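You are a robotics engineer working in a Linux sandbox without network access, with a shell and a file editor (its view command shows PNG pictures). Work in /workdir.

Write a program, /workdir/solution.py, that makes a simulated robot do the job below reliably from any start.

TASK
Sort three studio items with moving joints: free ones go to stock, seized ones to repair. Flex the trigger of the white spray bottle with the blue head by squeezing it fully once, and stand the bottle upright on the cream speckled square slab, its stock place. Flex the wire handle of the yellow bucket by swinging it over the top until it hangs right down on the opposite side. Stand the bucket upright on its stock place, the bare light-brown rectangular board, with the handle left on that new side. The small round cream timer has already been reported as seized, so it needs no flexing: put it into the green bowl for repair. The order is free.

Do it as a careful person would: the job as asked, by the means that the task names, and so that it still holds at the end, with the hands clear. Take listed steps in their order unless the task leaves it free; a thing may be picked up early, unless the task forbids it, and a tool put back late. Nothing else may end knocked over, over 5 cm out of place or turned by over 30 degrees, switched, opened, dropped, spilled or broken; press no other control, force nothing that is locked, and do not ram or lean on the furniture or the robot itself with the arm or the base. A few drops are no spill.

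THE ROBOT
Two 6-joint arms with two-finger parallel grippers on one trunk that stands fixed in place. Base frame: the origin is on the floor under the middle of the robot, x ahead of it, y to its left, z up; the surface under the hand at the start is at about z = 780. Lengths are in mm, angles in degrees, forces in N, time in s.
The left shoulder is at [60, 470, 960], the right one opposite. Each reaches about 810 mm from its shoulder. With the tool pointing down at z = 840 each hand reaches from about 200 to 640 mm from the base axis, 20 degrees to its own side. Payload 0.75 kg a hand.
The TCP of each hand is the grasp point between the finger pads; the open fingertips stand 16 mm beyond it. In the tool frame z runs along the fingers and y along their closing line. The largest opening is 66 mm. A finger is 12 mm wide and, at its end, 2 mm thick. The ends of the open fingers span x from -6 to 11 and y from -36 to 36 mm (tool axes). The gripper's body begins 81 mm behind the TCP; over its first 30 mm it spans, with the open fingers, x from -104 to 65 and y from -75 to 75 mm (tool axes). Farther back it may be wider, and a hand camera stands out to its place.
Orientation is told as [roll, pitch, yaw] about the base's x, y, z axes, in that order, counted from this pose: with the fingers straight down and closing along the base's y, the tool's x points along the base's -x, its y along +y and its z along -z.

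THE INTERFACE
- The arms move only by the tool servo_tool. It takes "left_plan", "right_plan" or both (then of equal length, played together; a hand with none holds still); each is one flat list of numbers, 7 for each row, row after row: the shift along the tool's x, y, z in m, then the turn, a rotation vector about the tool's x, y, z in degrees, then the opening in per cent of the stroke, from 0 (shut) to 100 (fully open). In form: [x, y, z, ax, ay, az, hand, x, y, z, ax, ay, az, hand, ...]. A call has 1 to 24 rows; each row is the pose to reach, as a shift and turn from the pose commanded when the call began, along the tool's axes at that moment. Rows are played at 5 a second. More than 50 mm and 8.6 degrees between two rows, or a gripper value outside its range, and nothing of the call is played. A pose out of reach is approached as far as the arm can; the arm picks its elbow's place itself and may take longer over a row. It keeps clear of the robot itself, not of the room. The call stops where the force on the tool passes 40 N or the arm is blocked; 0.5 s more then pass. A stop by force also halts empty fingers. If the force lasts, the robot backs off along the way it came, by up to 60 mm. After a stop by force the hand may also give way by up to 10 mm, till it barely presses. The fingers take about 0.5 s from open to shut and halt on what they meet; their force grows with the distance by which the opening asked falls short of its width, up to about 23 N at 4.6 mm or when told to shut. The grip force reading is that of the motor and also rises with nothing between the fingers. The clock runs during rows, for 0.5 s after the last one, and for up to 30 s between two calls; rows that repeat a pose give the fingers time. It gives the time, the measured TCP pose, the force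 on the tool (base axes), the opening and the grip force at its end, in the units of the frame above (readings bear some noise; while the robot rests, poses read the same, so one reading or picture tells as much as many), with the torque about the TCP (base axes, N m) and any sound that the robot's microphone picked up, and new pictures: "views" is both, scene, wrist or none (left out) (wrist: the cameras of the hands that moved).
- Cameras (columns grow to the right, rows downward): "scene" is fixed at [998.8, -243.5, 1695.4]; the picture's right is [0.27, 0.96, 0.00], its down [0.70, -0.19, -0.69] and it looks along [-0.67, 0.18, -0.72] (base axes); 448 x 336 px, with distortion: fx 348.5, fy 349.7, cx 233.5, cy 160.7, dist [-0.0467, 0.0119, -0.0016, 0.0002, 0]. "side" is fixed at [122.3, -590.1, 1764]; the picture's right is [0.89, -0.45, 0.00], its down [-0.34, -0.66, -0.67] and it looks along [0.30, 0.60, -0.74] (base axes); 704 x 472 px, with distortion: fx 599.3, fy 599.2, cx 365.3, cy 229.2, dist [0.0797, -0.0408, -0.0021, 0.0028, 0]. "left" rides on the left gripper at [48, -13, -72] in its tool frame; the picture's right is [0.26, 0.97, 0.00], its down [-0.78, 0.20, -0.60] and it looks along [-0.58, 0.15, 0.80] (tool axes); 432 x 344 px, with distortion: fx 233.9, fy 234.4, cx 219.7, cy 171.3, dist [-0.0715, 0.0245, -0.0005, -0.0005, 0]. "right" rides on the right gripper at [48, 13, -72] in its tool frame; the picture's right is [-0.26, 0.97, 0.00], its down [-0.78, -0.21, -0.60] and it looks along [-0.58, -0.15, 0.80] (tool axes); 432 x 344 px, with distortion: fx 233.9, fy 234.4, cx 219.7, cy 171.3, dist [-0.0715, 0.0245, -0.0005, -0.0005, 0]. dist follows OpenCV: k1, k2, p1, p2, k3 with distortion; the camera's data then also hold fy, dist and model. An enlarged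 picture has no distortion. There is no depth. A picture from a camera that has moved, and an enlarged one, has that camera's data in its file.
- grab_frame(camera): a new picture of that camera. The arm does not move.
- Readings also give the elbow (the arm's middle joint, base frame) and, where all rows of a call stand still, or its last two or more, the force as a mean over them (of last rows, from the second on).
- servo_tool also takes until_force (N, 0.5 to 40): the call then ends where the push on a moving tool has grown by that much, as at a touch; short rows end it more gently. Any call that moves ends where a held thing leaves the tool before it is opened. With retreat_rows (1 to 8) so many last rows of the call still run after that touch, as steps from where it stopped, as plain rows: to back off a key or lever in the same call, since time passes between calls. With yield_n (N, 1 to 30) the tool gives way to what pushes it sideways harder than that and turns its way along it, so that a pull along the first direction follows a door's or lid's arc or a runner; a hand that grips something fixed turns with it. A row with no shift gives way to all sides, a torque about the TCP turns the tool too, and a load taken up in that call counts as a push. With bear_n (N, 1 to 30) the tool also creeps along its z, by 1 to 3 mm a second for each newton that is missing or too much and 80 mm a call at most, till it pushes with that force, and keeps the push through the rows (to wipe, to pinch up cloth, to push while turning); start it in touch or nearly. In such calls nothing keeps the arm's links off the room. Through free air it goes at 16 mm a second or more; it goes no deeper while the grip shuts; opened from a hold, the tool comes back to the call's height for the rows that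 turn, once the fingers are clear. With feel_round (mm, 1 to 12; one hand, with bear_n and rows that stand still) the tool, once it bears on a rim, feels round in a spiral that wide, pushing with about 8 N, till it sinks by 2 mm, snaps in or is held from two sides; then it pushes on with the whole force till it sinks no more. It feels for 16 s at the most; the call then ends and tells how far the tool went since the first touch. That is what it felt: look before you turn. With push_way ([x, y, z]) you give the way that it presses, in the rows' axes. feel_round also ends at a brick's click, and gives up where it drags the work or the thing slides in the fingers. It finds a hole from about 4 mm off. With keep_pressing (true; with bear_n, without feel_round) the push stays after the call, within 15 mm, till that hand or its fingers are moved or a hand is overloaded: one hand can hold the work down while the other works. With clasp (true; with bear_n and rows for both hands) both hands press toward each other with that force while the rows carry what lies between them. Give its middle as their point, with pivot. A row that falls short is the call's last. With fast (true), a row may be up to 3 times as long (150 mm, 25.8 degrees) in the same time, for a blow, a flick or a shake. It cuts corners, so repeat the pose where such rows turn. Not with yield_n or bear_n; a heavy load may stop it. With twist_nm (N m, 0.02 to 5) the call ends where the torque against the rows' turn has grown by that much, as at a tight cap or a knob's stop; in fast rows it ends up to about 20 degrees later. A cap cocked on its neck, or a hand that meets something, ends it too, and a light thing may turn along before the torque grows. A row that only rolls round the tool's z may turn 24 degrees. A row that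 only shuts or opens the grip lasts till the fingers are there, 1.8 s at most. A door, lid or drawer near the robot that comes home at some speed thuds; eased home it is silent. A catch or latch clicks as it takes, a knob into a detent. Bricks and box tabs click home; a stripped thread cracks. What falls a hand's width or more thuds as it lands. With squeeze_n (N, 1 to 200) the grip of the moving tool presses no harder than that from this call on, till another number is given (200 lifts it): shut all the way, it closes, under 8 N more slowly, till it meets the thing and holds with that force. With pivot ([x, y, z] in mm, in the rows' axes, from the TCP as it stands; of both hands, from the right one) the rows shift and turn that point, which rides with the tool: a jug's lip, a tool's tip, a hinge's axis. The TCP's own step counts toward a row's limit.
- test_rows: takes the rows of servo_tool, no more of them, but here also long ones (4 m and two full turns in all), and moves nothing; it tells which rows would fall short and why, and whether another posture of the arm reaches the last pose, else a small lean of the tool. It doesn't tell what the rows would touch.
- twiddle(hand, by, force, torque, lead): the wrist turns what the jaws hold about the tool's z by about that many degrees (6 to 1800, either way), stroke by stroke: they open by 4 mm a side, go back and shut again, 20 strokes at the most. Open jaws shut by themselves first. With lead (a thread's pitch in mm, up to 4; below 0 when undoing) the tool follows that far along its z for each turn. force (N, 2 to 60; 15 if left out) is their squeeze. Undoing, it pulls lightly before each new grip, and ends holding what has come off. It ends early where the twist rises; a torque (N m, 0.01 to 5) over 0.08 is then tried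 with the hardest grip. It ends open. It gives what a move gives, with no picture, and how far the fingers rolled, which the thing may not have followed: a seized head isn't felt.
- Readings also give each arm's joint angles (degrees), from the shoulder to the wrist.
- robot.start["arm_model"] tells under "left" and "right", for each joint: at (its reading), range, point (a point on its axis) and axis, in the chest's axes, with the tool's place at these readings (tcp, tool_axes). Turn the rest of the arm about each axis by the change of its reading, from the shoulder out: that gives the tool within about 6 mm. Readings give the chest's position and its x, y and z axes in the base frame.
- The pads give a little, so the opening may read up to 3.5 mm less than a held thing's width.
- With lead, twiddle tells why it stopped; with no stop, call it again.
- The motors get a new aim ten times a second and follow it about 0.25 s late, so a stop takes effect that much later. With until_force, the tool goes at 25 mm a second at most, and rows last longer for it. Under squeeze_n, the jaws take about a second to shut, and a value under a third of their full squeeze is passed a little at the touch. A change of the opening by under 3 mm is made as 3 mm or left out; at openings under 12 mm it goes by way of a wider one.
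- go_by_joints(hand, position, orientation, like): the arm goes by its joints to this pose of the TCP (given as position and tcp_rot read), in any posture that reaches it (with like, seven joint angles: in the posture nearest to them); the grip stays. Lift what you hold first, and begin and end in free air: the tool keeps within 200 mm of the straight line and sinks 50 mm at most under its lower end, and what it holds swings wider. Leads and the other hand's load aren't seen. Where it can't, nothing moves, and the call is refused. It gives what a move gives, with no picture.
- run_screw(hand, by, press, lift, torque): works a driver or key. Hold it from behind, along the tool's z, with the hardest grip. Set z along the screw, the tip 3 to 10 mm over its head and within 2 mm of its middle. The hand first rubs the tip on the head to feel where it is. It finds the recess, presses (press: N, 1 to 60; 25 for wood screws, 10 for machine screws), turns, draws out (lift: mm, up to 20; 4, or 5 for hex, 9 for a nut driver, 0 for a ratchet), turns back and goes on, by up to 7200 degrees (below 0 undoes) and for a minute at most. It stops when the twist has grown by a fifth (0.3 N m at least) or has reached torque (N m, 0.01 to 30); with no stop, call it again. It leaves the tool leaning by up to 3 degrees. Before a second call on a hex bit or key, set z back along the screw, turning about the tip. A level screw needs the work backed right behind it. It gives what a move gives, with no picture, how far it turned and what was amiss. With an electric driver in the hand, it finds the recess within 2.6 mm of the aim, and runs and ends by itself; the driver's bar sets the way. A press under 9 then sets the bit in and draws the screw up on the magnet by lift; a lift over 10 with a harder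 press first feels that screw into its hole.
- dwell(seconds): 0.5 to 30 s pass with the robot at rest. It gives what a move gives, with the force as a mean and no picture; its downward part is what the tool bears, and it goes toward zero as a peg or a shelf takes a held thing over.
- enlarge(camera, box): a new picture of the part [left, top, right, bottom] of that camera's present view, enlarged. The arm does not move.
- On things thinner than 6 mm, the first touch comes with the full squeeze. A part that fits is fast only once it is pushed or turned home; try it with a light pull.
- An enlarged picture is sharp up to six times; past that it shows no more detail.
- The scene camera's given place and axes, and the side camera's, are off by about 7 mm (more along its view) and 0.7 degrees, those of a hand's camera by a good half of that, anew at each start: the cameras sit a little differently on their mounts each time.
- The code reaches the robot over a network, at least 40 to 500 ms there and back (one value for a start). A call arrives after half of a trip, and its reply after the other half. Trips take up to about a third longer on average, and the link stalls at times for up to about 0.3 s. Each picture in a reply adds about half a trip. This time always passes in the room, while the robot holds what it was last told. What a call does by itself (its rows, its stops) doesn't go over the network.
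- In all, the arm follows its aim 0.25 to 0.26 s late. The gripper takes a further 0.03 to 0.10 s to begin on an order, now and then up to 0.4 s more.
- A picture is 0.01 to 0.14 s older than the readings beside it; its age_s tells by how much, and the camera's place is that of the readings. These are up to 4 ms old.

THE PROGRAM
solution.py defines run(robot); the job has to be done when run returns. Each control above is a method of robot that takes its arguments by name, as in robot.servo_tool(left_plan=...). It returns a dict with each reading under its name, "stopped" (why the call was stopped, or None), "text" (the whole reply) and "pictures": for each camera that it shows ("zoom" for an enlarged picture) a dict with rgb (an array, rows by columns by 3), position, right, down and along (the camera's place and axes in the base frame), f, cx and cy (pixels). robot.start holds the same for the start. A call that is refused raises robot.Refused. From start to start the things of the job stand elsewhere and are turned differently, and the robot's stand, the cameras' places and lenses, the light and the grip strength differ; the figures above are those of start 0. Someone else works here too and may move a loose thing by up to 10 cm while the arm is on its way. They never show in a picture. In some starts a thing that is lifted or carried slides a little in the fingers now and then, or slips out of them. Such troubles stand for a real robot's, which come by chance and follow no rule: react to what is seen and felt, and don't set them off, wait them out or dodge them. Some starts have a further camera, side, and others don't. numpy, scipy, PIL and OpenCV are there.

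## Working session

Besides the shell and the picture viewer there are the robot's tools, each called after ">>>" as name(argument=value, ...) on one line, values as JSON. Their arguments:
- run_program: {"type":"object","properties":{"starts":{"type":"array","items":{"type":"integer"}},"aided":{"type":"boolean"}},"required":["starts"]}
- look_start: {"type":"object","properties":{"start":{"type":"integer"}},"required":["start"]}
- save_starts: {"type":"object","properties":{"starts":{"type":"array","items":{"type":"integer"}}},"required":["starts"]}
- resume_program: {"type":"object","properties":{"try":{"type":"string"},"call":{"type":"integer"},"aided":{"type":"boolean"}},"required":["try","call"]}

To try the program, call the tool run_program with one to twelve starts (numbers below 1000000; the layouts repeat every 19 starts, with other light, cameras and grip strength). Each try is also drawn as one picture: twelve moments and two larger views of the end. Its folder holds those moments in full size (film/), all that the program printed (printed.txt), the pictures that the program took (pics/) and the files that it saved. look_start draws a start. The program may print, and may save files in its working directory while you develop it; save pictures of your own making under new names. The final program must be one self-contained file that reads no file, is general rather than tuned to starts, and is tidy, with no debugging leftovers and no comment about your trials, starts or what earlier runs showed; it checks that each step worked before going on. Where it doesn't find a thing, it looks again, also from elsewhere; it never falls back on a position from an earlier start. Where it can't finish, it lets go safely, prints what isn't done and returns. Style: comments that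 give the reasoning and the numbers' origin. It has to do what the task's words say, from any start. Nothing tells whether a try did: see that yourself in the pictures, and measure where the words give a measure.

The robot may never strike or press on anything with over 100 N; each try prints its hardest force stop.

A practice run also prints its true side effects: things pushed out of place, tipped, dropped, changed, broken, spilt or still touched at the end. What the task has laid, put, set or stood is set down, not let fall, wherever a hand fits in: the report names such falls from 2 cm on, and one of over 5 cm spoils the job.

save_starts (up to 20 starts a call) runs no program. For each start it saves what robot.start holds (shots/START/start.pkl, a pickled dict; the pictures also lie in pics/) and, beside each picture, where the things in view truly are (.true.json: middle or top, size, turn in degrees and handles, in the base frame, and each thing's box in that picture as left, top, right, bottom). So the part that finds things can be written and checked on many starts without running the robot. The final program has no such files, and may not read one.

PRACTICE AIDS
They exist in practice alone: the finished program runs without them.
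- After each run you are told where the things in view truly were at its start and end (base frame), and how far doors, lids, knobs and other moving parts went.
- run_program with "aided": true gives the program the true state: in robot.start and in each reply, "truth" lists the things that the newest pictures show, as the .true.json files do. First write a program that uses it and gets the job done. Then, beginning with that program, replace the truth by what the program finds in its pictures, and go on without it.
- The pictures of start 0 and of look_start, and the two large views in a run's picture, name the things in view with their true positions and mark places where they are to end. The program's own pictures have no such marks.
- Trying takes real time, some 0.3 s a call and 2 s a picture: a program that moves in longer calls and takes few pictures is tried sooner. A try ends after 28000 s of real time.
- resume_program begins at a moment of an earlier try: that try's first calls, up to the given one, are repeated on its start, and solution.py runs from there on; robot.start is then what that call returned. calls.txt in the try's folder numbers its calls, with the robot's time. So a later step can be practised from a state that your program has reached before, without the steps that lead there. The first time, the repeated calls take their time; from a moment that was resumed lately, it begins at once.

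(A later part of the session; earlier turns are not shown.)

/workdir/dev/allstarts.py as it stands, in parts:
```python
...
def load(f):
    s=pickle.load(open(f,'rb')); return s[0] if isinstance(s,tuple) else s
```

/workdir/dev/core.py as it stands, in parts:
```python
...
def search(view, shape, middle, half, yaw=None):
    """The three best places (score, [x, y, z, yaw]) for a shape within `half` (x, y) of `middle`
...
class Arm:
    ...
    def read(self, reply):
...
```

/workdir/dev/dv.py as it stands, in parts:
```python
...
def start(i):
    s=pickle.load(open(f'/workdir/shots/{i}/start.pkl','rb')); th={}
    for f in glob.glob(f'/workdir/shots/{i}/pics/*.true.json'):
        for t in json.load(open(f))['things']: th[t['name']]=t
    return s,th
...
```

View /workdir/dev/m.png

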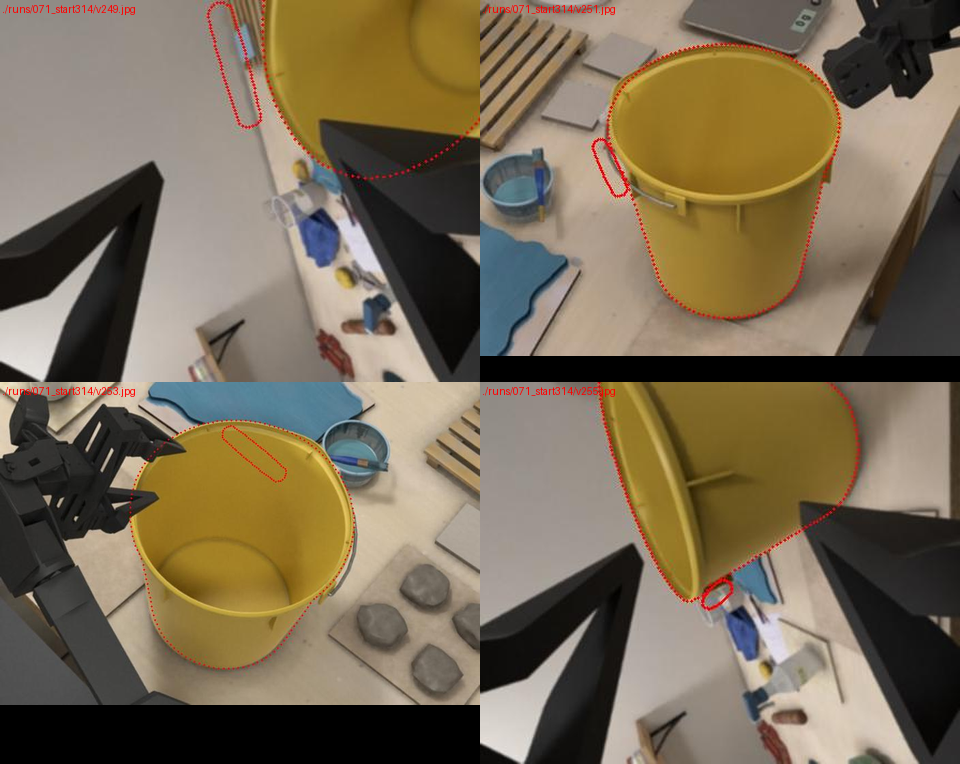

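```bash
cd /workdir/dev; cat parts/20_shapes.py parts/30_vision.py
```

```text
# ----------------------------------------------------------------------------------------
# Shapes of the things, measured by fitting outlines to enlarged pictures. Each has its
# origin under its middle; the bottle's nozzle and the handle's swing are along its x.
# ----------------------------------------------------------------------------------------


def lathe(*profile, sides=48):
    """Corners of a turned body, from (radius, height) pairs."""
    a = np.arange(sides) * 2 * np.pi / sides
    return np.concatenate([np.stack([r * np.cos(a), r * np.sin(a), 0 * a + z], 1)
                           for r, z in profile])


def block(low, high, bevel):
    """Corners of a box with rounded edges."""
    ways = np.array([d for d in itertools.product((-1.0, 0.0, 1.0), repeat=3) if any(d)])
    ways /= np.linalg.norm(ways, axis=1)[:, None]
    corners = np.array(list(itertools.product(*zip(vec(*low) + bevel, vec(*high) - bevel))))
    return (corners[:, None] + bevel * ways).reshape(-1, 3)


def rod(start, end, radius):
    """Corners of a round rod that lies in the x-z plane."""
    d = vec(*end) - vec(*start)
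    body = lathe((radius, 0), (radius, norm(d)), sides=16)
    return body @ rot_y(np.degrees(np.arctan2(d[0], d[2]))).T + start


def sheet(half_x, half_y, z):
    return np.array([(i * half_x, j * half_y, z) for i in (-1, 1) for j in (-1, 1)], float)


class Shape:
    """Convex parts, each with the name of its colour ("plain": any edge will do).
    grain: the step in mm at which it is searched for. period: the turn after which it looks
    the same (0 for round things). core: points that show the first part's colour."""

    def __init__(self, parts, grain, period=0, core=()):
        self.parts, self.grain, self.period = parts, grain, period
        self.core = np.array(core, float)

    def turned_alike(self, a, b):
        """Within 35 degrees, which tells lengthwise from crosswise."""
        return not self.period or (a - b + 35) % self.period < 70


TIMER_RADIUS, TIMER_HEIGHT = 31.0, 59.5
TIMER = Shape([("cream", lathe((31, 46), (31, 51.7), (29.5, 54.7), (26, TIMER_HEIGHT))),
               ("plain", lathe((28, 0), (31, 3), (31, 48)))],
              grain=5, core=lathe((0, 59), (18, 59), sides=6))

BOWL_RADIUS, BOWL_HEIGHT, BOWL_FLOOR = 65.0, 50.5, 7.0
BOWL = Shape([("green", lathe((30, 0), (50, 14), (58.8, 28), (64.6, BOWL_HEIGHT)))],
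             grain=8, core=lathe((20, 45), (45, 45), sides=6))

SLAB_TOP, BOARD_TOP = 10.0, 7.0
SLAB = Shape([("cream", sheet(90, 90, SLAB_TOP))], grain=8, period=90,
             core=lathe((30, SLAB_TOP), (70, SLAB_TOP), sides=8))
BOARD = Shape([("brown", sheet(120, 140, BOARD_TOP))], grain=8, period=180,
              core=lathe((30, BOARD_TOP), (65, BOARD_TOP), (100, BOARD_TOP), sides=12))

TRIGGER_PIVOT, TRIGGER_STROKE = vec(38, 0, 186), 22.0
HEAD = [("blue", block((-27.4, -10.3, 183), (50.0, 10.3, 204), 3)),
        ("blue", block((-15.6, -9.6, 167.7), (11.7, 9.6, 187), 2)),
        ("blue", lathe((15.7, 153.5), (15.7, 167.7), sides=24))]
FLASK = [("plain", block((46, -7.8, 186.7), (59.8, 7.8, 202.3), 1.5)),
         ("plain", lathe((13.9, 130.5), (13.9, 155), sides=24)),
         ("plain", lathe((30, 0), (34, 5), (34, 94), (31, 102), (14.9, 130.5), sides=32))]
TRIGGER = [rod((37.7, 0, 186), (39.9, 0, 160.8), 4.85), rod((39.9, 0, 160.8), (49.9, 0, 138.5), 4.85)]
BOTTLE = Shape(HEAD + FLASK + [("plain", part) for part in TRIGGER], grain=4, period=360,
               core=[(x, 0, 194) for x in (-18, 0, 20, 40)])
# In the fingers it is seen from just below the neck, so its parts cover one another upward.
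HELD_BOTTLE = Shape([("white", FLASK[2][1]), ("white", lathe((13.9, 130.5), (13.9, 153.5), sides=24)),
                     *HEAD[::-1], ("plain", TRIGGER[1])], grain=4, core=[(0, 0, 125), (0, 0, 140)])

BUCKET_RADIUS, BUCKET_HEIGHT = 138.6, 265.0
HINGE_HEIGHT, HANDLE_RADIUS, HANDLE_STOP = 245.0, 146.3, 93.0
PAIL = [("yellow", lathe((100.5, 0), (103.8, 4), (133.1, 255), sides=96)),
        ("yellow", lathe((BUCKET_RADIUS, 248), (BUCKET_RADIUS, 263), (137, BUCKET_HEIGHT), sides=96))]
BUCKET = Shape(PAIL, grain=14, core=lathe((40, 250), (100, 250), sides=8))
BARREL = lathe(*[(r, s * y) for r, y in ((4.6, 44.7), (8.9, 40.7), (10.3, 15)) for s in (-1, 1)],
               sides=20)[:, [0, 2, 1]]
ROLLER = Shape([("white", BARREL)], grain=3, period=180, core=[(0, y, 0) for y in (-30, 0, 30)])


def roller_at(swing):
    """Middle of the handle's white roller; swing is 0 straight up and positive toward +x."""
    return vec(0, 0, HINGE_HEIGHT) + rot_y(swing)[:, 2] * HANDLE_RADIUS


def bucket_with_handle(swing):
    return Shape([("white", BARREL + roller_at(swing))] + PAIL, grain=5, period=360,
                 core=ROLLER.core + roller_at(swing))


def finger_shape(gap):
    """Both fingers, in the tool frame, as far back as the hand camera sees them."""
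    tip = list(itertools.product((-0.6, 8.9), (0.0, 2.85), (16.0,)))
    root = list(itertools.product((-24.2, 22.7), (6.4, 29.8), (-50.0,)))
    return Shape([("black", (np.array(tip + root) + vec(0, gap / 2, 0)) * vec(1, side, 1))
                  for side in (-1, 1)], grain=1.5, core=[(4, s * (gap / 2 + 3), 5) for s in (-1, 1)])


# ----------------------------------------------------------------------------------------
# Vision: outlines of the shapes are laid over a picture and moved until they lie on edges
# ----------------------------------------------------------------------------------------


def ramp(x, low, high):
    return np.clip((x - low) / (high - low), 0.0, 1.0)


def sample(image, uv, outside=0.0):
    """The image at pixel places of any array shape."""
    flat = np.asarray(uv, np.float32).reshape(-1, 2)
    count = len(flat)
    flat = np.resize(flat, (count // 1024 + 1, 1024, 2))  # remap wants a 2-D map
    got = cv2.remap(image, flat, None, cv2.INTER_LINEAR, borderValue=(outside,) * 4)
    return got.reshape((-1,) + image.shape[2:])[:count].reshape(uv.shape[:-1] + image.shape[2:])


class View:
    """A picture without distortion, its camera, and how much each pixel is of each colour.
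    Colours are logarithms of brightness, red/green and yellow/blue, counted from `tint`, the
    table's colour in that camera: this takes out exposure and colour cast."""

    def __init__(self, pic, tint=None):
        self.f = vec(pic["f"], pic.get("fy", pic["f"]))
        self.c = vec(pic["cx"], pic["cy"])
        self.pos = vec(*pic["position"])
        axes = np.stack([pic["right"], pic["down"], pic["along"]], 1)
        self.rot = Rotation.from_matrix(axes).as_matrix()
        rgb = np.asarray(pic["rgb"], np.float32)
        self.size = vec(rgb.shape[1], rgb.shape[0])
        if "dist" in pic:
            k = np.array([[self.f[0], 0, self.c[0]], [0, self.f[1], self.c[1]], [0, 0, 1]])
            rgb = cv2.undistort(rgb, k, vec(*pic["dist"]))
        self.rgb = cv2.GaussianBlur(rgb, (0, 0), 0.8)
        r, g, b = np.moveaxis(self.rgb, 2, 0)
        # Hue counts for more than brightness in an edge: shadows change brightness only.
        self.shade = np.dstack([(r + g + b) / 3, 3 * (r - g), r + g - 2 * b])
        r, g, b = np.log(r + 4), np.log(g + 4), np.log(b + 4)
        self.logs = np.dstack([(r + g + b) / 3, r - g, (r + g) / 2 - b])
        self.tint = self.table_colour() if tint is None else tint
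        self.maps = {}
        self.covered = np.zeros(rgb.shape[:2], np.float32)
        self.on_hand = False

    def table_colour(self):
        """The brighter half of what lies in the work area, the robot left out, is mostly bare
        table. Overexposed pixels have lost its hue."""
        uv = self.project(np.mgrid[280:700:10, -800:800:10, TABLE_Z:TABLE_Z + 1].reshape(3, -1).T)
        seen, peak = sample(self.logs, uv), sample(self.rgb, uv).max(1)
        lit = seen[:, 0] > np.percentile(seen[peak > 0, 0], 90) - 1.0
        hues = seen[lit & (peak < max(250, np.percentile(peak[lit], 5)) + 0.01)]
        hues = hues[hues[:, 0] >= np.median(hues[:, 0]), 1:]
        return np.r_[np.percentile(seen[lit, 0], 75), np.median(hues, axis=0)]

    def colour(self, name):
        """About 1 on things of that colour and 0 elsewhere; the numbers are the things'
        measured colours, with room for shade and gloss."""
        if name not in self.maps:
            light, red, yellow = np.moveaxis(self.logs - self.tint, 2, 0)

            def near(red0, yellow0, red_room, yellow_room):
                off = np.hypot((red - red0) / red_room, (yellow - yellow0) / yellow_room)
                return ramp(off, 1.5, 0.75)

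            def pale():
                return near(0, 0, 0.12, 0.17) * ramp(light, -1.0, -0.7)

            self.maps[name] = {
                "dark": lambda: ramp(light, -0.8, -1.05) * near(-0.06, -0.12, 0.17, 0.22),
                "black": lambda: ramp(light, -0.8, -1.05) * ramp(yellow, 0.5, 0.25),
                "yellow": lambda: ramp(yellow, 0.35, 0.7) * near(0.17, yellow, 0.25, 1),
                "green": lambda: ramp(red, -0.1, -0.2) * ramp(yellow - 0.7 * red, -0.04, 0.04),
                "blue": lambda: near(-0.3, -0.5, 0.11, 0.22) * ramp(light, -0.25, -0.55),
                "white": lambda: near(-0.06, -0.08, 0.2, 0.3) * ramp(light, -1.4, -1.0),
                # Shade deepens the table's own hue (yellow = 1.6 red); cream lies off that line.
                # In bright light it is the first to be overexposed, and has no hue then.
                "cream": lambda: np.where(self.rgb[..., 1] > 251, 1,
                                          pale() * np.clip((yellow - 1.6 * red) / 0.035, -1, 2)),
                "brown": lambda: pale() * np.clip(48 * red - 9 * yellow + 0.9 * light, -1, 4),
            }[name]().astype(np.float32)
        return self.maps[name]

    def contrast(self, name, inside, outside):
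        """How well the colours at pairs of pixels suit the edge of a thing of that colour."""
        colour = sample(self.colour(name), inside)
        if name != "white":
            return colour - sample(self.colour(name), outside)
        # Wall and table are as pale as the roller, so any edge counts that runs the right way,
        # unless it is a finger's own. Directions are compared as doubled complex angles.
        if "edges" not in self.maps:
            dx, dy = (cv2.Sobel(self.shade, cv2.CV_32F, *axis, scale=1 / 8) for axis in ((1, 0), (0, 1)))
            double = np.sum((dx + 1j * dy) ** 2, 2)
            mean = cv2.GaussianBlur(np.dstack([double.real, double.imag, abs(double)]), (0, 0), 1.5)
            self.maps["edges"] = np.float32(mean[..., :2] / (mean[..., 2:] + 2.0))
        across = (outside - inside) @ (1, 1j)
        edge = sample(self.maps["edges"], (inside + outside) / 2) @ (1, 1j)
        finger = abs(sample(self.covered, outside) - sample(self.covered, inside))
        return colour * np.maximum(np.real(edge * across.conj() / across) * (1 - 0.6 * finger),
                                   sample(self.colour("yellow"), outside))

    def pixels(self, local):
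        """Pixel places of points given in the camera's frame."""
        return self.c + self.f * local[..., :2] / np.maximum(local[..., 2:], 5.0)

    def project(self, points):
        return self.pixels((points - self.pos) @ self.rot)

    def cover(self, shape, rot, shift):
        """Marks what the fingers, or a thing in them, hide from a hand camera."""
        self.on_hand = True
        for _, corners in shape.parts:
            hull = cv2.convexHull(np.int32(self.pixels(corners @ rot.T + shift) + 0.5))
            cv2.fillConvexPoly(self.covered, hull, 1.0)
            cv2.polylines(self.covered, [hull], True, 1.0, 3)
        # The head's shaded underside is as dark as the robot; only their places tell them apart.
        self.maps["blue"] = np.maximum(self.colour("blue"), 0.7 * self.colour("dark")) * (1 - self.covered)

    def hidden(self, uv, name):
        """1 where a thing of this colour can't be judged: the picture ends, or the robot is in
        the way, or, for the flat board, the bucket."""
        masks = [self.covered] if self.on_hand and name != "white" else []
        if name not in ("black", "white") and not (masks and name == "blue"):
            masks.append(self.colour("dark"))
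        if name == "brown":
            masks.append(self.colour("yellow"))
        outside = np.any((uv < 1) | (uv > self.size - 2), axis=-1)
        return np.max([outside] + [sample(mask, uv) for mask in masks], axis=0)


def outline(view, shape, rot, shift, count):
    """About `count` points on the shape's outline, for rot and shift from the shape's frame
    to the camera's: the points (shape's frame), their outward normals in the picture, and
    their colours. A part is covered by those listed before it and those of its own colour."""
    hulls = []
    for _, corners in shape.parts:
        uv = view.pixels(corners @ rot.T + shift)
        order = cv2.convexHull(uv.astype(np.float32), returnPoints=False)[:, 0]
        side = np.roll(uv[order], -1, 0) - uv[order]
        normal = side[:, ::-1] * (1, -1) / (np.linalg.norm(side, axis=1, keepdims=True) + 1e-9)
        near = np.clip(uv[order], -0.15 * view.size, 1.15 * view.size)  # what is far out gets few points
        length = np.linalg.norm(np.roll(near, -1, 0) - near, axis=1) + 1e-6
        hulls.append((corners[order], uv[order], normal, length))
    spacing = [np.sqrt(h[3].sum()) for h in hulls]
    points, normals, names = [], [], []
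    for i, (corners, _, normal, length) in enumerate(hulls):
        name = shape.parts[i][0]
        n = int(count * spacing[i] / sum(spacing)) + 4
        ends = np.cumsum(length)
        at = (np.arange(n) + 0.5) * ends[-1] / n
        j = np.searchsorted(ends, at)
        left = ((ends[j] - at) / length[j])[:, None]
        found = corners[j] * left + corners[(j + 1) % len(corners)] * (1 - left)
        local = found @ rot.T + shift
        uv, keep = view.pixels(local), local[:, 2] > 20
        for k, (_, start, outward, _) in enumerate(hulls):
            if k < i or (k > i and shape.parts[k][0] == name):
                keep &= (uv @ outward.T - np.sum(start * outward, 1)).max(1) > 0.5
        points.append(found[keep])
        normals.append(normal[j][keep])
        names += [name] * int(keep.sum())
    return np.concatenate(points), np.concatenate(normals), np.array(names, str)


def sweep(view, shape, rot, shift, moves, grain):
    """For each of `moves` (camera's frame), how well colour changes across the outline."""
    name = shape.parts[0][0]
    core = view.pixels(shape.core @ rot.T + shift + moves[:, None])
    filled = ramp(sample(view.colour(name), core), 0.1, 0.6).sum(1)
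    filled /= np.sum(1 - view.hidden(core, name), 1) + 0.5
    score = np.zeros(len(moves))
    worth = np.flatnonzero(filled > 0.3)
    if not len(worth):
        return score
    points, normals, names = outline(view, shape, rot, shift, 50 * len(shape.parts) ** 0.5)
    local = points @ rot.T + shift + moves[worth, None]
    uv = view.pixels(local)
    across = normals * np.maximum(1.2, 0.9 * grain * view.f[0] / local[..., 2:])
    total, count = 0.0, 0
    for name in set(names) - {"plain"}:
        inside, outside = (uv[:, names == name] + k * across[:, names == name] for k in (-1, 1))
        step = np.clip(view.contrast(name, inside, outside), -0.3, 1)
        hidden = view.hidden(inside, name)
        total = total + np.sum(step * (1 - hidden) + 0.2 * hidden, 1)
        count += inside.shape[1]
    score[worth] = total / max(count, 1) * np.minimum(filled[worth] / 0.75, 1)
    return score


def edges_near(view, uv, normals, names, reach, margin):
    """Along each normal: the places of edges (pixels from the outline) and how likely each
    is the one sought, by its sharpness and by the colours `margin` pixels to either side."""
    at = np.arange(-reach, reach + 0.1, 0.5)
    line = uv[:, None] + at[None, :, None] * normals[:, None]
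    along = normals[:, None, ::-1] * (1, -1)
    shade = sum(sample(view.shade, line + k * along) for k in (-1.2, 0, 1.2)) / 3
    slope = np.linalg.norm(shade[:, 2:] - shade[:, :-2], axis=-1)
    before, peak, after = slope[:, :-2], slope[:, 1:-1], slope[:, 2:]
    is_peak = (peak >= before) & (peak > after)
    place = at[2:-2] + is_peak * 0.25 * (before - after) / np.minimum(before + after - 2 * peak, -1e-6)
    weight = is_peak * peak**2 / (peak**2 + 9.0)
    for name in set(names):
        rows = names == name
        inside, outside = (line[rows, 2:-2] + k * margin * normals[rows, None] for k in (-1, 1))
        if name == "plain":
            weight[rows] *= 0.5 * peak[rows] / (peak[rows] + 4.0)
        else:
            weight[rows] *= np.clip(view.contrast(name, inside, outside), 0, 1)
        # An edge against something that may be in front could be that thing's own edge.
        weight[rows] *= (1 - view.hidden(inside, name)) * (1 - 0.7 * view.hidden(outside, name))
    return place, weight


def fit(view, shape, placed, start, mean, cov, grain):
    """Gauss-Newton fit of the outline to edges, from coarse to fine. placed(x) gives rot and
    shift into the camera's frame; mean and cov are what is known of x beforehand.
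    Returns x, its covariance, and the share of the visible coloured outline that fits."""
    x, prior = np.array(start, float), np.linalg.inv(cov)
    rot, shift = placed(x)
    pixel = view.f[0] / max((shape.core.mean(0) @ rot.T + shift)[2], 40.0)  # per mm
    fine = max(0.8, 0.12 * shape.grain * pixel)
    margin = max(2.0, 0.3 * shape.grain * pixel)
    for blur in np.r_[np.geomspace(max(0.8 * grain * pixel, 2 * fine), fine, 7), fine, fine]:
        rot, shift = placed(x)
        points, normals, names = outline(view, shape, rot, shift, 150 * len(shape.parts) ** 0.5)
        if len(points) < 10:
            return x, cov, 0.0
        uv = view.pixels(points @ rot.T + shift)
        place, weight = edges_near(view, uv, normals, names, 3 * blur + 1.5, margin)
        weight = weight * np.exp(-place**2 / (2 * blur**2))
        found = weight.sum(1)
        offset = (weight * place).sum(1) / (found + 1e-9)
        # Neighbouring points err together, so about four of them count as one measurement.
        trust = found / (found + 0.2) / (4 * blur**2)
        jac = np.empty((len(points), len(x)))
        for i, dx in enumerate(0.05 * np.eye(len(x))):
            rot, shift = placed(x + dx)
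            jac[:, i] = np.sum((view.pixels(points @ rot.T + shift) - uv) * normals, 1) / 0.05
        info = jac.T @ (trust[:, None] * jac) + prior
        x = x + np.linalg.solve(info, 1.3 * jac.T @ (trust * offset) + 1.3 * prior @ (mean - x))
    coloured = names != "plain"
    clear = 1 - view.hidden(uv - margin * normals, shape.parts[0][0])[coloured]
    good = np.minimum(found / 0.35, 1)[coloured]
    # The fewer points are in sight, the less they prove.
    return x, np.linalg.inv(info), float(good.sum() / (0.75 * clear.sum() + 0.25 * len(clear) + 1))


def standing(view):
    """placed() for x = (x, y, z, yaw) of a thing that stands upright."""
    return lambda x: (view.rot.T @ rot_z(x[3]), view.rot.T @ (x[:3] - view.pos))


def search(view, shape, middle, half, yaw=None):
    """The three best places (score, [x, y, z, yaw]) for a shape within `half` (x, y) of `middle`
    and, given a `yaw`, turned nearly so. An outline is drawn once for each turn and each tile
    of up to 200 mm, and slid about."""
    grain = shape.grain
    turns = np.arange(0, shape.period, 10 if shape.period == 360 else 7.5) if shape.period else [0]
    turns = [angle for angle in turns if yaw is None or shape.turned_alike(angle, yaw)]
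    counts = np.ceil(vec(*half) / 100)
    dx, dy = half / counts
    tile = np.mgrid[-dx:dx:grain, -dy:dy:grain, 0:1].reshape(3, -1).T
    found = []
    for i, j in itertools.product(*(np.arange(1 - n, n, 2) for n in counts)):
        centre = middle[:3] + (i * dx, j * dy, 0)
        for angle in turns:
            score = sweep(view, shape, *standing(view)(vec(*centre, angle)), tile @ view.rot, grain)
            best = int(np.argmax(score))
            found.append((score[best], vec(*(centre + tile[best]), angle)))
    chosen = []
    for score, pose in sorted(found, key=lambda item: -item[0]):
        if len(chosen) < 3 and all(norm(pose[:2] - p[:2]) > 40 for _, p in chosen):
            chosen.append((score, pose))
    return chosen
```

```bash
cd /workdir/dev; cat parts/10_geom.py parts/50_arm.py; python3 - <<'E'
import pickle,glob,numpy as np
for d in sorted(glob.glob('/workdir/shots/*'),key=lambda s:int(s.split('/')[-1]))[-40:]:
    s=pickle.load(open(d+'/start.pkl','rb'))
    p=s['pictures']
    print(d.split('/')[-1],{k:np.round(p[k]['position']).astype(int).tolist() for k in p if k in('scene','side')})
E
```

```text
import itertools

import cv2
import numpy as np
from scipy.linalg import block_diag
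from scipy.spatial.transform import Rotation

# ----------------------------------------------------------------------------------------
# Geometry and kinematics (mm, degrees, base frame)
# ----------------------------------------------------------------------------------------

UP = np.array([0.0, 0.0, 1.0])
TOOL_DOWN = np.diag([-1.0, 1.0, -1.0])  # tool axes at roll = pitch = yaw = 0
TABLE_Z = 780.0

# From robot.start["arm_model"]: link lengths, the upper arm's built-in slant and the ranges
# of the six joints that move. The left arm's yaw and roll joints count the other way round.
SHOULDER = {"left": np.array([60.0, 470.0, 960.0]), "right": np.array([60.0, -470.0, 960.0])}
SENSE = {"left": -1.0, "right": 1.0}
UPPER_ARM, FOREARM, WRIST_TO_TCP, SLANT = 305.9, 300.0, 199.8, 11.25
JOINT_MIN = np.array([-175.0, -104.0, 2.0, -175.0, -105.0, -175.0])
JOINT_MAX = np.array([175.0, 70.0, 178.0, 175.0, 126.0, 175.0])


def vec(*values):
    return np.array(values, float)


def norm(v):
    return float(np.linalg.norm(v))


def wrap(angle):
    return (angle + 180.0) % 360.0 - 180.0


def heading(v):
    return float(np.degrees(np.arctan2(v[1], v[0])))


def rot_y(angle):
    c, s = np.cos(np.radians(angle)), np.sin(np.radians(angle))
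    return np.array([[c, 0, s], [0, 1, 0], [-s, 0, c]])


def rot_z(angle):
    c, s = np.cos(np.radians(angle)), np.sin(np.radians(angle))
    return np.array([[c, -s, 0], [s, c, 0], [0, 0, 1]])


def turn(rotvec):
    return cv2.Rodrigues(np.radians(np.asarray(rotvec, float)))[0]


def rotvec_of(rot):
    return Rotation.from_matrix(rot).as_rotvec(degrees=True)


def aim(azimuth, dip, roll=0.0):
    """Tool axes with the fingers pointing along `azimuth`, `dip` below the level. With no
    roll the fingers close sideways and the hand camera is underneath."""
    return rot_z(azimuth) @ rot_y(dip - 90.0) @ TOOL_DOWN @ rot_z(roll)


def forward(hand, q):
    """TCP, tool axes, elbow and wrist for six joint angles."""
    s = SENSE[hand]
    yaw = rot_z(s * q[0])
    elbow = SHOULDER[hand] + (yaw @ rot_y(q[1] + SLANT))[:, 2] * UPPER_ARM
    fore = yaw @ rot_y(q[1] + q[2])
    wrist = elbow + fore[:, 2] * FOREARM
    rot = fore @ rot_z(s * q[3]) @ rot_y(q[4]) @ rot_z(s * q[5])
    return wrist + rot[:, 2] * WRIST_TO_TCP, rot, elbow, wrist


def inverse(hand, pos, rot, spare=0.0):
    """The elbow-up joint angles (two wrist postures at most) that reach a pose, with
    `spare` degrees left to every joint's stop and to the straight elbow."""
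    s = SENSE[hand]
    w = pos - rot[:, 2] * WRIST_TO_TCP - SHOULDER[hand]
    cos_bend = (w @ w - UPPER_ARM**2 - FOREARM**2) / (2 * UPPER_ARM * FOREARM)
    if abs(cos_bend) >= np.cos(np.radians(3 * spare)):
        return []
    bend = np.arccos(cos_bend)
    lean = np.arctan2(np.hypot(w[0], w[1]), w[2]) - np.arctan2(
        FOREARM * np.sin(bend), UPPER_ARM + FOREARM * cos_bend)
    lean, bend = np.degrees([lean, bend])
    m = (rot_z(heading(w)) @ rot_y(lean + bend)).T @ rot
    found = []
    for k in (1.0, -1.0):
        roll, pitch, spin = np.degrees([np.arctan2(k * m[1, 2], k * m[0, 2]),
                                        k * np.arccos(np.clip(m[2, 2], -1, 1)),
                                        np.arctan2(k * m[2, 1], -k * m[2, 0])])
        q = vec(s * heading(w), lean - SLANT, bend + SLANT, s * roll, pitch, s * spin)
        if np.all(q >= JOINT_MIN + spare) and np.all(q <= JOINT_MAX - spare):
            found.append(q)
    return found


# ----------------------------------------------------------------------------------------
# The arms
# ----------------------------------------------------------------------------------------

STROKE = 66.0


class Trouble(Exception):
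    """A step did not work out; the job is looked at afresh."""


# Points that stand for the open gripper (tool frame): fingertips, finger roots and body.
GRIPPER = np.array([(4, y, 16) for y in (-36, 36)]
                   + list(itertools.product((-24, 24), (-63, 63), (-50,)))
                   + list(itertools.product((-104, -20, 65), (-75, 0, 75), (-81, -140))), float)
LINK_RADIUS = 45.0


def room_around(points, obstacles):
    """The least distance from points to upright cylinders (x, y, radius, top)."""
    x, y, radius, top = np.reshape(obstacles, (-1, 4)).T[:, :, None]
    beside = np.hypot(points[:, 0] - x, points[:, 1] - y) - radius
    return float(np.maximum(beside, points[:, 2] - top).min(initial=1000.0))


def clearance(hand, path, obstacles):
    """The least distance of gripper and forearm from the obstacles and the table."""
    obstacles = [*obstacles, (0, 0, 1e4, TABLE_Z)]
    frames = [forward(hand, q) for q in path]
    gripper = np.concatenate([GRIPPER @ rot.T + pos for pos, rot, _, _ in frames])
    forearm = np.concatenate([np.linspace(elbow, wrist, 6) for _, _, elbow, wrist in frames])
    return min(room_around(gripper, obstacles), room_around(forearm, obstacles) - LINK_RADIUS)


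def joint_path(hand, postures):
    """Steps of 30 mm and 7 degrees at most from each posture to the next."""
    path = []
    for a, b in zip(postures, postures[1:]):
        frames = [forward(hand, q) for q in np.linspace(a, b, 11)]
        way = sum(max(norm(f[0] - g[0]), 4.3 * norm(rotvec_of(f[1] @ g[1].T)))
                  for f, g in zip(frames, frames[1:]))
        path += list(np.linspace(a, b, int(max(way / 30, np.abs(b - a).max() / 7)) + 2)[1:])
    return path


def postures_for(hand, poses, spare, obstacles):
    """Joint angles for a run of poses, all with the wrist the same way round, or None if
    one is out of reach or within a centimetre of an obstacle."""
    options = []
    for pose in poses:
        options.append(inverse(hand, *pose, spare))
        if not options[-1]:
            return None
    for first in sorted(options[0], key=lambda q: abs(q[3])):
        path = [first]
        for found in options[1:]:
            path += [q for q in found if np.abs(q - path[-1]).max() < 60][:1]
        if len(path) == len(poses) and clearance(hand, path, obstacles) > 10:
            return path
    return None


class Arm:
    """One arm. Its joints are soft: each rests short of its command by a sag and by its
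    friction, on the side it last moved to. Moves are given as joint angles to be read, and
    are sent with that lag added."""

    def __init__(self, robot, hand):
        self.robot, self.hand = robot, hand
        self.read(robot.start)
        self.home = self.q
        self.side = np.zeros(6)
        self.opening = STROKE
        self.eye = Eye(robot.start["pictures"][hand], self.pos, self.rot, self.gap)

    def read(self, reply):
        self.q = np.delete(vec(*reply[self.hand + "_joint angles"]), 2)
        self.pos = vec(*reply[self.hand + "_position"])
        self.rot = Rotation.from_euler("xyz", reply[self.hand + "_tcp_rot"],
                                       degrees=True).as_matrix() @ TOOL_DOWN
        self.gap = reply[self.hand + "_finger_gap"]
        self.grip = reply[self.hand + "_finger_force"]
        self.force = vec(*reply[self.hand + "_wrist_force"])

    def command(self, q, side):
        """The pose to command for the joints to come to rest at q. The shoulder's sag and
        friction grow with the hand's lever (fitted to free moves); the friction is taken a
        sixth too low, so that a joint never overshoots."""
        pos, _, _, wrist = forward(self.hand, q)
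        lever = norm(((pos + wrist) / 2 - SHOULDER[self.hand])[:2]) / 1000
        sag = vec(0, 0.4 - 3.6 * lever, 0, 0, 0, 0)
        friction = vec(0.1, 1.85 * lever, 0.32, 0.1, 0.18, 0.12)
        return forward(self.hand, q + sag + side * friction)[:2]

    def joints_for(self, pos, rot, near=None):
        """At the end of the arm's reach the fingers may point outward by up to 8 degrees
        more than asked; each degree brings the wrist about 3 mm nearer."""
        near = self.q if near is None else near
        away = np.cross(rot[:, 2], pos - SHOULDER[self.hand])
        for tip in np.arange(0, 8.1, 0.5):
            found = inverse(self.hand, pos, turn(tip * away / norm(away)) @ rot, spare=2)
            if found:
                return min(found, key=lambda q: np.abs(q - near).sum())
        raise Trouble(f"the {self.hand} hand can't reach {np.round(pos)}")

    def line(self, pos, rot, step=25.0):
        """Joint angles along a straight move, `step` mm (or a quarter as many degrees) apart."""
        spin = rotvec_of(rot @ self.rot.T)
        count = int(max(norm(pos - self.pos), 4 * norm(spin)) / step) + 1
        path = [self.q]
        for share in np.arange(1, count + 1) / count:
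            path.append(self.joints_for(self.pos + share * (pos - self.pos),
                                        turn(share * spin) @ self.rot, path[-1]))
        return path[1:]

    def with_shoulder_at(self, angle, q):
        """Nearly the posture q, with the TCP kept in place by the other joints."""
        pos = forward(self.hand, q)[0]
        jac = np.array([forward(self.hand, q + 0.1 * step)[0] - pos for step in np.eye(6)]).T / 0.1
        others = jac * (1, 0, 1, 1, 1, 1)
        change = -others.T @ np.linalg.solve(others @ others.T + 0.3 * np.eye(3), jac[:, 1])
        change[1] = 1.0
        return q + change * (angle - q[1])

    def play(self, path, opening=None, **options):
        """Runs through the joint angles in `path`. Returns why it was stopped, or None."""
        self.opening = self.opening if opening is None else opening
        poses, anchor = [self.command(self.q, self.side)], self.q
        for q in path:
            # Turning the shoulder back puts the tool 5 mm off: not worth it for a smaller step.
            if -0.45 < (q[1] - anchor[1]) * self.side[1] < 0:
                q = self.with_shoulder_at(anchor[1], q)
            moving = np.abs(q - anchor) > 0.07
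            side = np.where(moving, np.sign(q - anchor), self.side)
            if side[1] != self.side[1]:  # take up the shoulder's play before the rest sets off
                poses.append(self.command(anchor, side))
            poses.append(self.command(q, side))
            self.side, anchor = side, np.where(moving, q, anchor)
        return self.send(poses, **options)

    def send(self, poses, **options):
        """Sends the command from the first of `poses` through the others, in rows that the
        robot accepts. The last row is repeated, to give the joints time."""
        steps = [poses[0]]
        for (a, rot_a), (b, rot_b) in zip(poses, poses[1:] + poses[-1:]):
            spin = rotvec_of(rot_b @ rot_a.T)
            count = int(max(norm(b - a) / 45, norm(spin) / 8)) + 1
            steps += [(a + k / count * (b - a), turn(k / count * spin) @ rot_a)
                      for k in range(1, count + 1)]
        while len(steps) > 1:
            (origin, axes), rows = steps[0], []
            for pos, rot in steps[1:25]:
                rows += [*(pos - origin) @ axes / 1000, *rotvec_of(axes.T @ rot),
                         100 * self.opening / STROKE]
            reply = self.robot.servo_tool(**{self.hand + "_plan": [float(v) for v in rows]},
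                                          views="none", **options)
            self.read(reply)
            if reply["stopped"]:
                self.side = vec(0, 1, 0, 0, 0, 0)  # the command is reset, and the shoulder sags
                return reply["stopped"]
            steps = steps[24:]
        return None

    def follow(self, path, opening=None, **options):
        stopped = self.play(path, opening, **options)
        if stopped and "force" in stopped and self.q[2] < 45:
            # With the elbow nearly straight its friction alone can read as 40 N, so once more.
            nearest = np.argmin(np.abs(path - self.q).sum(1))
            stopped = self.play(path[nearest:], opening, **options)
        if stopped:
            raise Trouble(f"the {self.hand} arm was stopped: {stopped}")

    def ease(self, beyond=0.0):
        """After a touch the arm leans on its load, and would spring down when it lets go. So the
        command is raised to the middle of the shoulder's friction, or `beyond` it (1: to its end)."""
        leaning, self.side = self.side, vec(0, -beyond, 0, 0, 0, 0)
        self.send([self.command(self.q, leaning), self.command(self.q, self.side)])

    def move(self, pos, rot, step=25.0, opening=None, within=None):
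        """A straight move; with `within`, corrected till the reading is that near."""
        self.follow(self.line(pos, rot, step), opening)
        for _ in range(4 if within else 0):
            if norm(self.pos - pos) > within:
                self.follow(self.line(pos, rot, step))

    def fingers(self, opening, squeeze=200):
        self.follow([self.q] * 4, opening, squeeze_n=squeeze)

    def look(self, held=None):
        """`held`: shape, axes and origin (tool frame) of a thing that blocks the view."""
        pic = self.robot.grab_frame(camera=self.hand)["pictures"][self.hand]
        return self.eye.view(pic, self.gap, held)

    def travel(self, goal, obstacles, opening=None):
        """Goes by the joints to the posture `goal`: directly if that keeps clear, else by way
        of the start's raised shoulder and elbow, where the hand passes over everything."""
        for _ in range(4):  # in passing the straight wrist, the arm may turn it the other way round
            raised = [np.r_[q[0], self.home[1:3], q[3:]] for q in (self.q, goal)]
            paths = [joint_path(self.hand, [self.q, *via, goal])
                     for via in ([], raised[:1], raised[1:], raised)]
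            enough = min(50, clearance(self.hand, [self.q, goal], obstacles) - 5)
            self.follow(max(paths, key=lambda p: min(enough, clearance(self.hand, p, obstacles))), opening)
            if np.abs(self.q - goal).max() < 20:
                return
        raise Trouble(f"the {self.hand} arm took another posture")


1020 {'scene': [868, -558, 1652], 'side': [902, 546, 1664]}
1021 {'scene': [988, 342, 1670], 'side': [-105, -552, 1670]}
1022 {'scene': [-62, -634, 2086], 'side': [30, 447, 1803]}
1023 {'scene': [-120, -674, 2087], 'side': [2, 560, 1817]}
1024 {'scene': [83, -517, 1832], 'side': [-125, 477, 1764]}
1025 {'scene': [973, 387, 1725], 'side': [-267, -448, 1726]}
1026 {'scene': [-82, 437, 1784], 'side': [92, -578, 1764]}
1027 {'scene': [979, 570, 1563], 'side': [1067, -335, 1694]}
1028 {'scene': [881, 466, 1728], 'side': [-26, -605, 1727]}
1029 {'scene': [-18, -426, 1850], 'side': [-96, 426, 1850]}
1030 {'scene': [1062, 31, 1721], 'side': [-41, -438, 1814]}
1031 {'scene': [-119, -437, 1776], 'side': [800, 1038, 2340]}
1032 {'scene': [1011, -345, 1570], 'side': [899, 508, 1576]}
1033 {'scene': [953, 552, 1646], 'side': [980, -540, 1645]}
1034 {'scene': [1062, -335, 1622], 'side': [894, 489, 1714]}
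1035 {'scene': [-162, -522, 1744], 'side': [961, 411, 1744]}
1036 {'scene': [1016, -479, 1568], 'side': [865, 746, 1556]}
1037 {'scene': [-16, -592, 1770], 'side': [998, -45, 1770]}
1038 {'scene': [946, -517, 1511], 'side': [-175, -600, 1587]}
1039 {'scene': [948, -551, 1578], 'side': [-142, 457, 1798]}
1040 {'scene': [-29, -504, 1756], 'side': [1035, 910, 2315]}
1041 {'scene': [-94, 395, 1770], 'side': [-310, -720, 1883]}
1042 {'scene': [900, 511, 1729], 'side': [583, -652, 1728]}
1043 {'scene': [82, -526, 1826], 'side': [-76, 420, 1826]}
1044 {'scene': [1062, 152, 1742], 'side': [-233, -470, 1742]}
1045 {'scene': [1030, -467, 1515], 'side': [26, -464, 1820]}
1046 {'scene': [954, -446, 1744], 'side': [972, 358, 1744]}
1047 {'scene': [-104, -518, 1757], 'side': [1002, 101, 1757]}
1048 {'scene': [1005, -322, 1736], 'side': [9, -598, 1736]}
1049 {'scene': [960, -320, 1742], 'side': [801, 815, 1993]}
1050 {'scene': [-16, -479, 1807], 'side': [-78, 704, 2082]}
1051 {'scene': [1009, -239, 1629], 'side': [864, 618, 1488]}
1052 {'scene': [63, 451, 1832], 'side': [351, -585, 1831]}
1053 {'scene': [985, -536, 1548], 'side': [-83, -481, 1768]}
1054 {'scene': [-102, -592, 1720], 'side': [820, 870, 2023]}
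1055 {'scene': [934, 459, 1752], 'side': [936, -350, 1752]}
1056 {'scene': [76, -504, 1868], 'side': [871, -572, 1626]}
1057 {'scene': [-117, -483, 1734], 'side': [951, -224, 1699]}
1058 {'scene': [164, -812, 2087], 'side': [215, 633, 1815]}
1059 {'scene': [839, 428, 1746], 'side': [1070, -354, 1559]}
```

```bash
cd /workdir/runs; python3 - <<'E'
import re,glob
rows=[]
for f in sorted(glob.glob('0[4-7]*_start*/log.txt')):
    L=open(f).read().split('\n')
    out=[]
    for i,l in enumerate(L):
        m=re.search(r'match_handle (-?\d) (\S+) \[(\S+), (\S+), (\S+)\]',l)
        if m:
            hand='H' if 'track bucket' in L[i-1] else 'f'
            out.append(f"{m[1]}{hand}:{m[3]}")
    if out: print(f.split('/')[0],' '.join(out[:14]))
E
```

```text
043_start305 -1H:0.84 1f:0.66
043_start307 -1H:0.88 1f:0.41 1f:0.62 1H:0.89
043_start314 -1H:0.89 1f:0 1f:0.48 1H:0.89
043_start316 -1H:0.85 1f:0.27 1f:0.84 1f:0.29 1f:0.83
043_start318 -1H:0.9 0H:0.4 1f:0.85 1f:0 1f:0.89
043_start320 -1H:0.9 1f:0 1f:0.43 1H:0.84
047_start323 -1H:0.95 1f:0 1f:0.59 1H:0.81
047_start324 -1H:0.91 0H:0.4 1f:0.35 1f:0 -1H:0.85 0H:0.5 1f:0.33 1f:0 -1H:0.84 1f:0.43 1f:0.65
047_start325 -1H:0.91 1f:0.41 1f:0.59 1H:0.94
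047_start326 -1H:0.95 1f:0.85
047_start327 -1H:0.81 1f:0.59 1f:0.82
047_start328 -1H:0.79
047_start329 -1H:0.87 1f:0.75
047_start330 -1H:0.94 1f:0.51 1f:0.66
052_start324 -1H:0.89
052_start325 -1H:0.93
052_start327 -1H:0.81
052_start330 -1H:0.94
056_start328 -1H:0.79 1f:0.67
056_start329 -1H:0.95 1f:0.71
056_start331 -1H:0.91 1f:0.84
056_start332 -1H:0.82 1f:0.34 1f:0.68
056_start333 -1H:0.95 1f:0 1f:0.46 1H:0.89
056_start334 -1H:0.9 0H:0.62 1f:0.41 1f:0.49 -1H:0.89 1f:0.47 1f:0.95
056_start335 -1H:0.78 1f:0.42 1f:0.66
056_start336 -1H:0.88 1f:0.42 1f:0.5 1H:0.87
057_start337 -1H:0.89 1f:0.5 1H:0.88
057_start338 -1H:0.82 1f:0.9
057_start339 -1H:0.93 1f:0.84
057_start340 -1H:0.94 1f:0.47 1f:0.6 1H:0.88
057_start341 -1H:0.93 1f:0.53 1f:0.38 1H:0.82
057_start342 -1H:0.95 1f:0.92
057_start343 -1H:0.9 1f:0.92 1f:0.92
057_start344 -1H:0.94 1f:0.39 1f:0.69
058_start345 -1H:0.93 1f:0.44 1f:0.5 1H:0.92
058_start346 -1H:0.88 1f:0.49 1f:0.6 1H:0.81
058_start347 -1H:0.81 1f:0.74
058_start348 -1H:0.89 -1H:0.96 1f:0.69
058_start349 -1H:0.93 1f:0.44 1f:0.54 1H:0.91 1f:0.48 1f:0.54 1H:0.89
058_start350 -1H:0.95 1f:0.54 1H:0.81
058_start351 -1H:0.91 1f:0 1H:0.86
058_start352 -1H:0.94 1f:0 1H:0.91
058_start353 -1H:0.94 1f:0.42 1f:0.38 1H:0.31 -1H:0.88 1f:0.61 1f:0.94
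058_start354 -1H:0.85 1f:0.3 1f:0.86
058_start355 -1H:0.89 1f:0.61 1f:0.93
058_start356 -1H:0.89 1f:0.59 1H:0.87
071_start314 -1H:0.95 0H:0.64 1f:0.4 1f:0 -1H:0.38 0H:0.62 1f:0.41 1f:0 -1H:0.38 0H:0.64 1f:0.41 1f:0 -1H:0.36 0H:0.64
071_start352 -1H:0.94 1f:0 1H:0.9
071_start355 -1H:0.9 1f:0.62 1f:0.92
071_start356 -1f:0.89 1f:0.63 1f:0.84
071_start357 -1H:0.87 1f:0.74
071_start358 -1H:0.94 1f:0.85
071_start359 -1H:0.94 1f:0.93
071_start360 -1H:0.92 1f:0.35 1f:0.71
```

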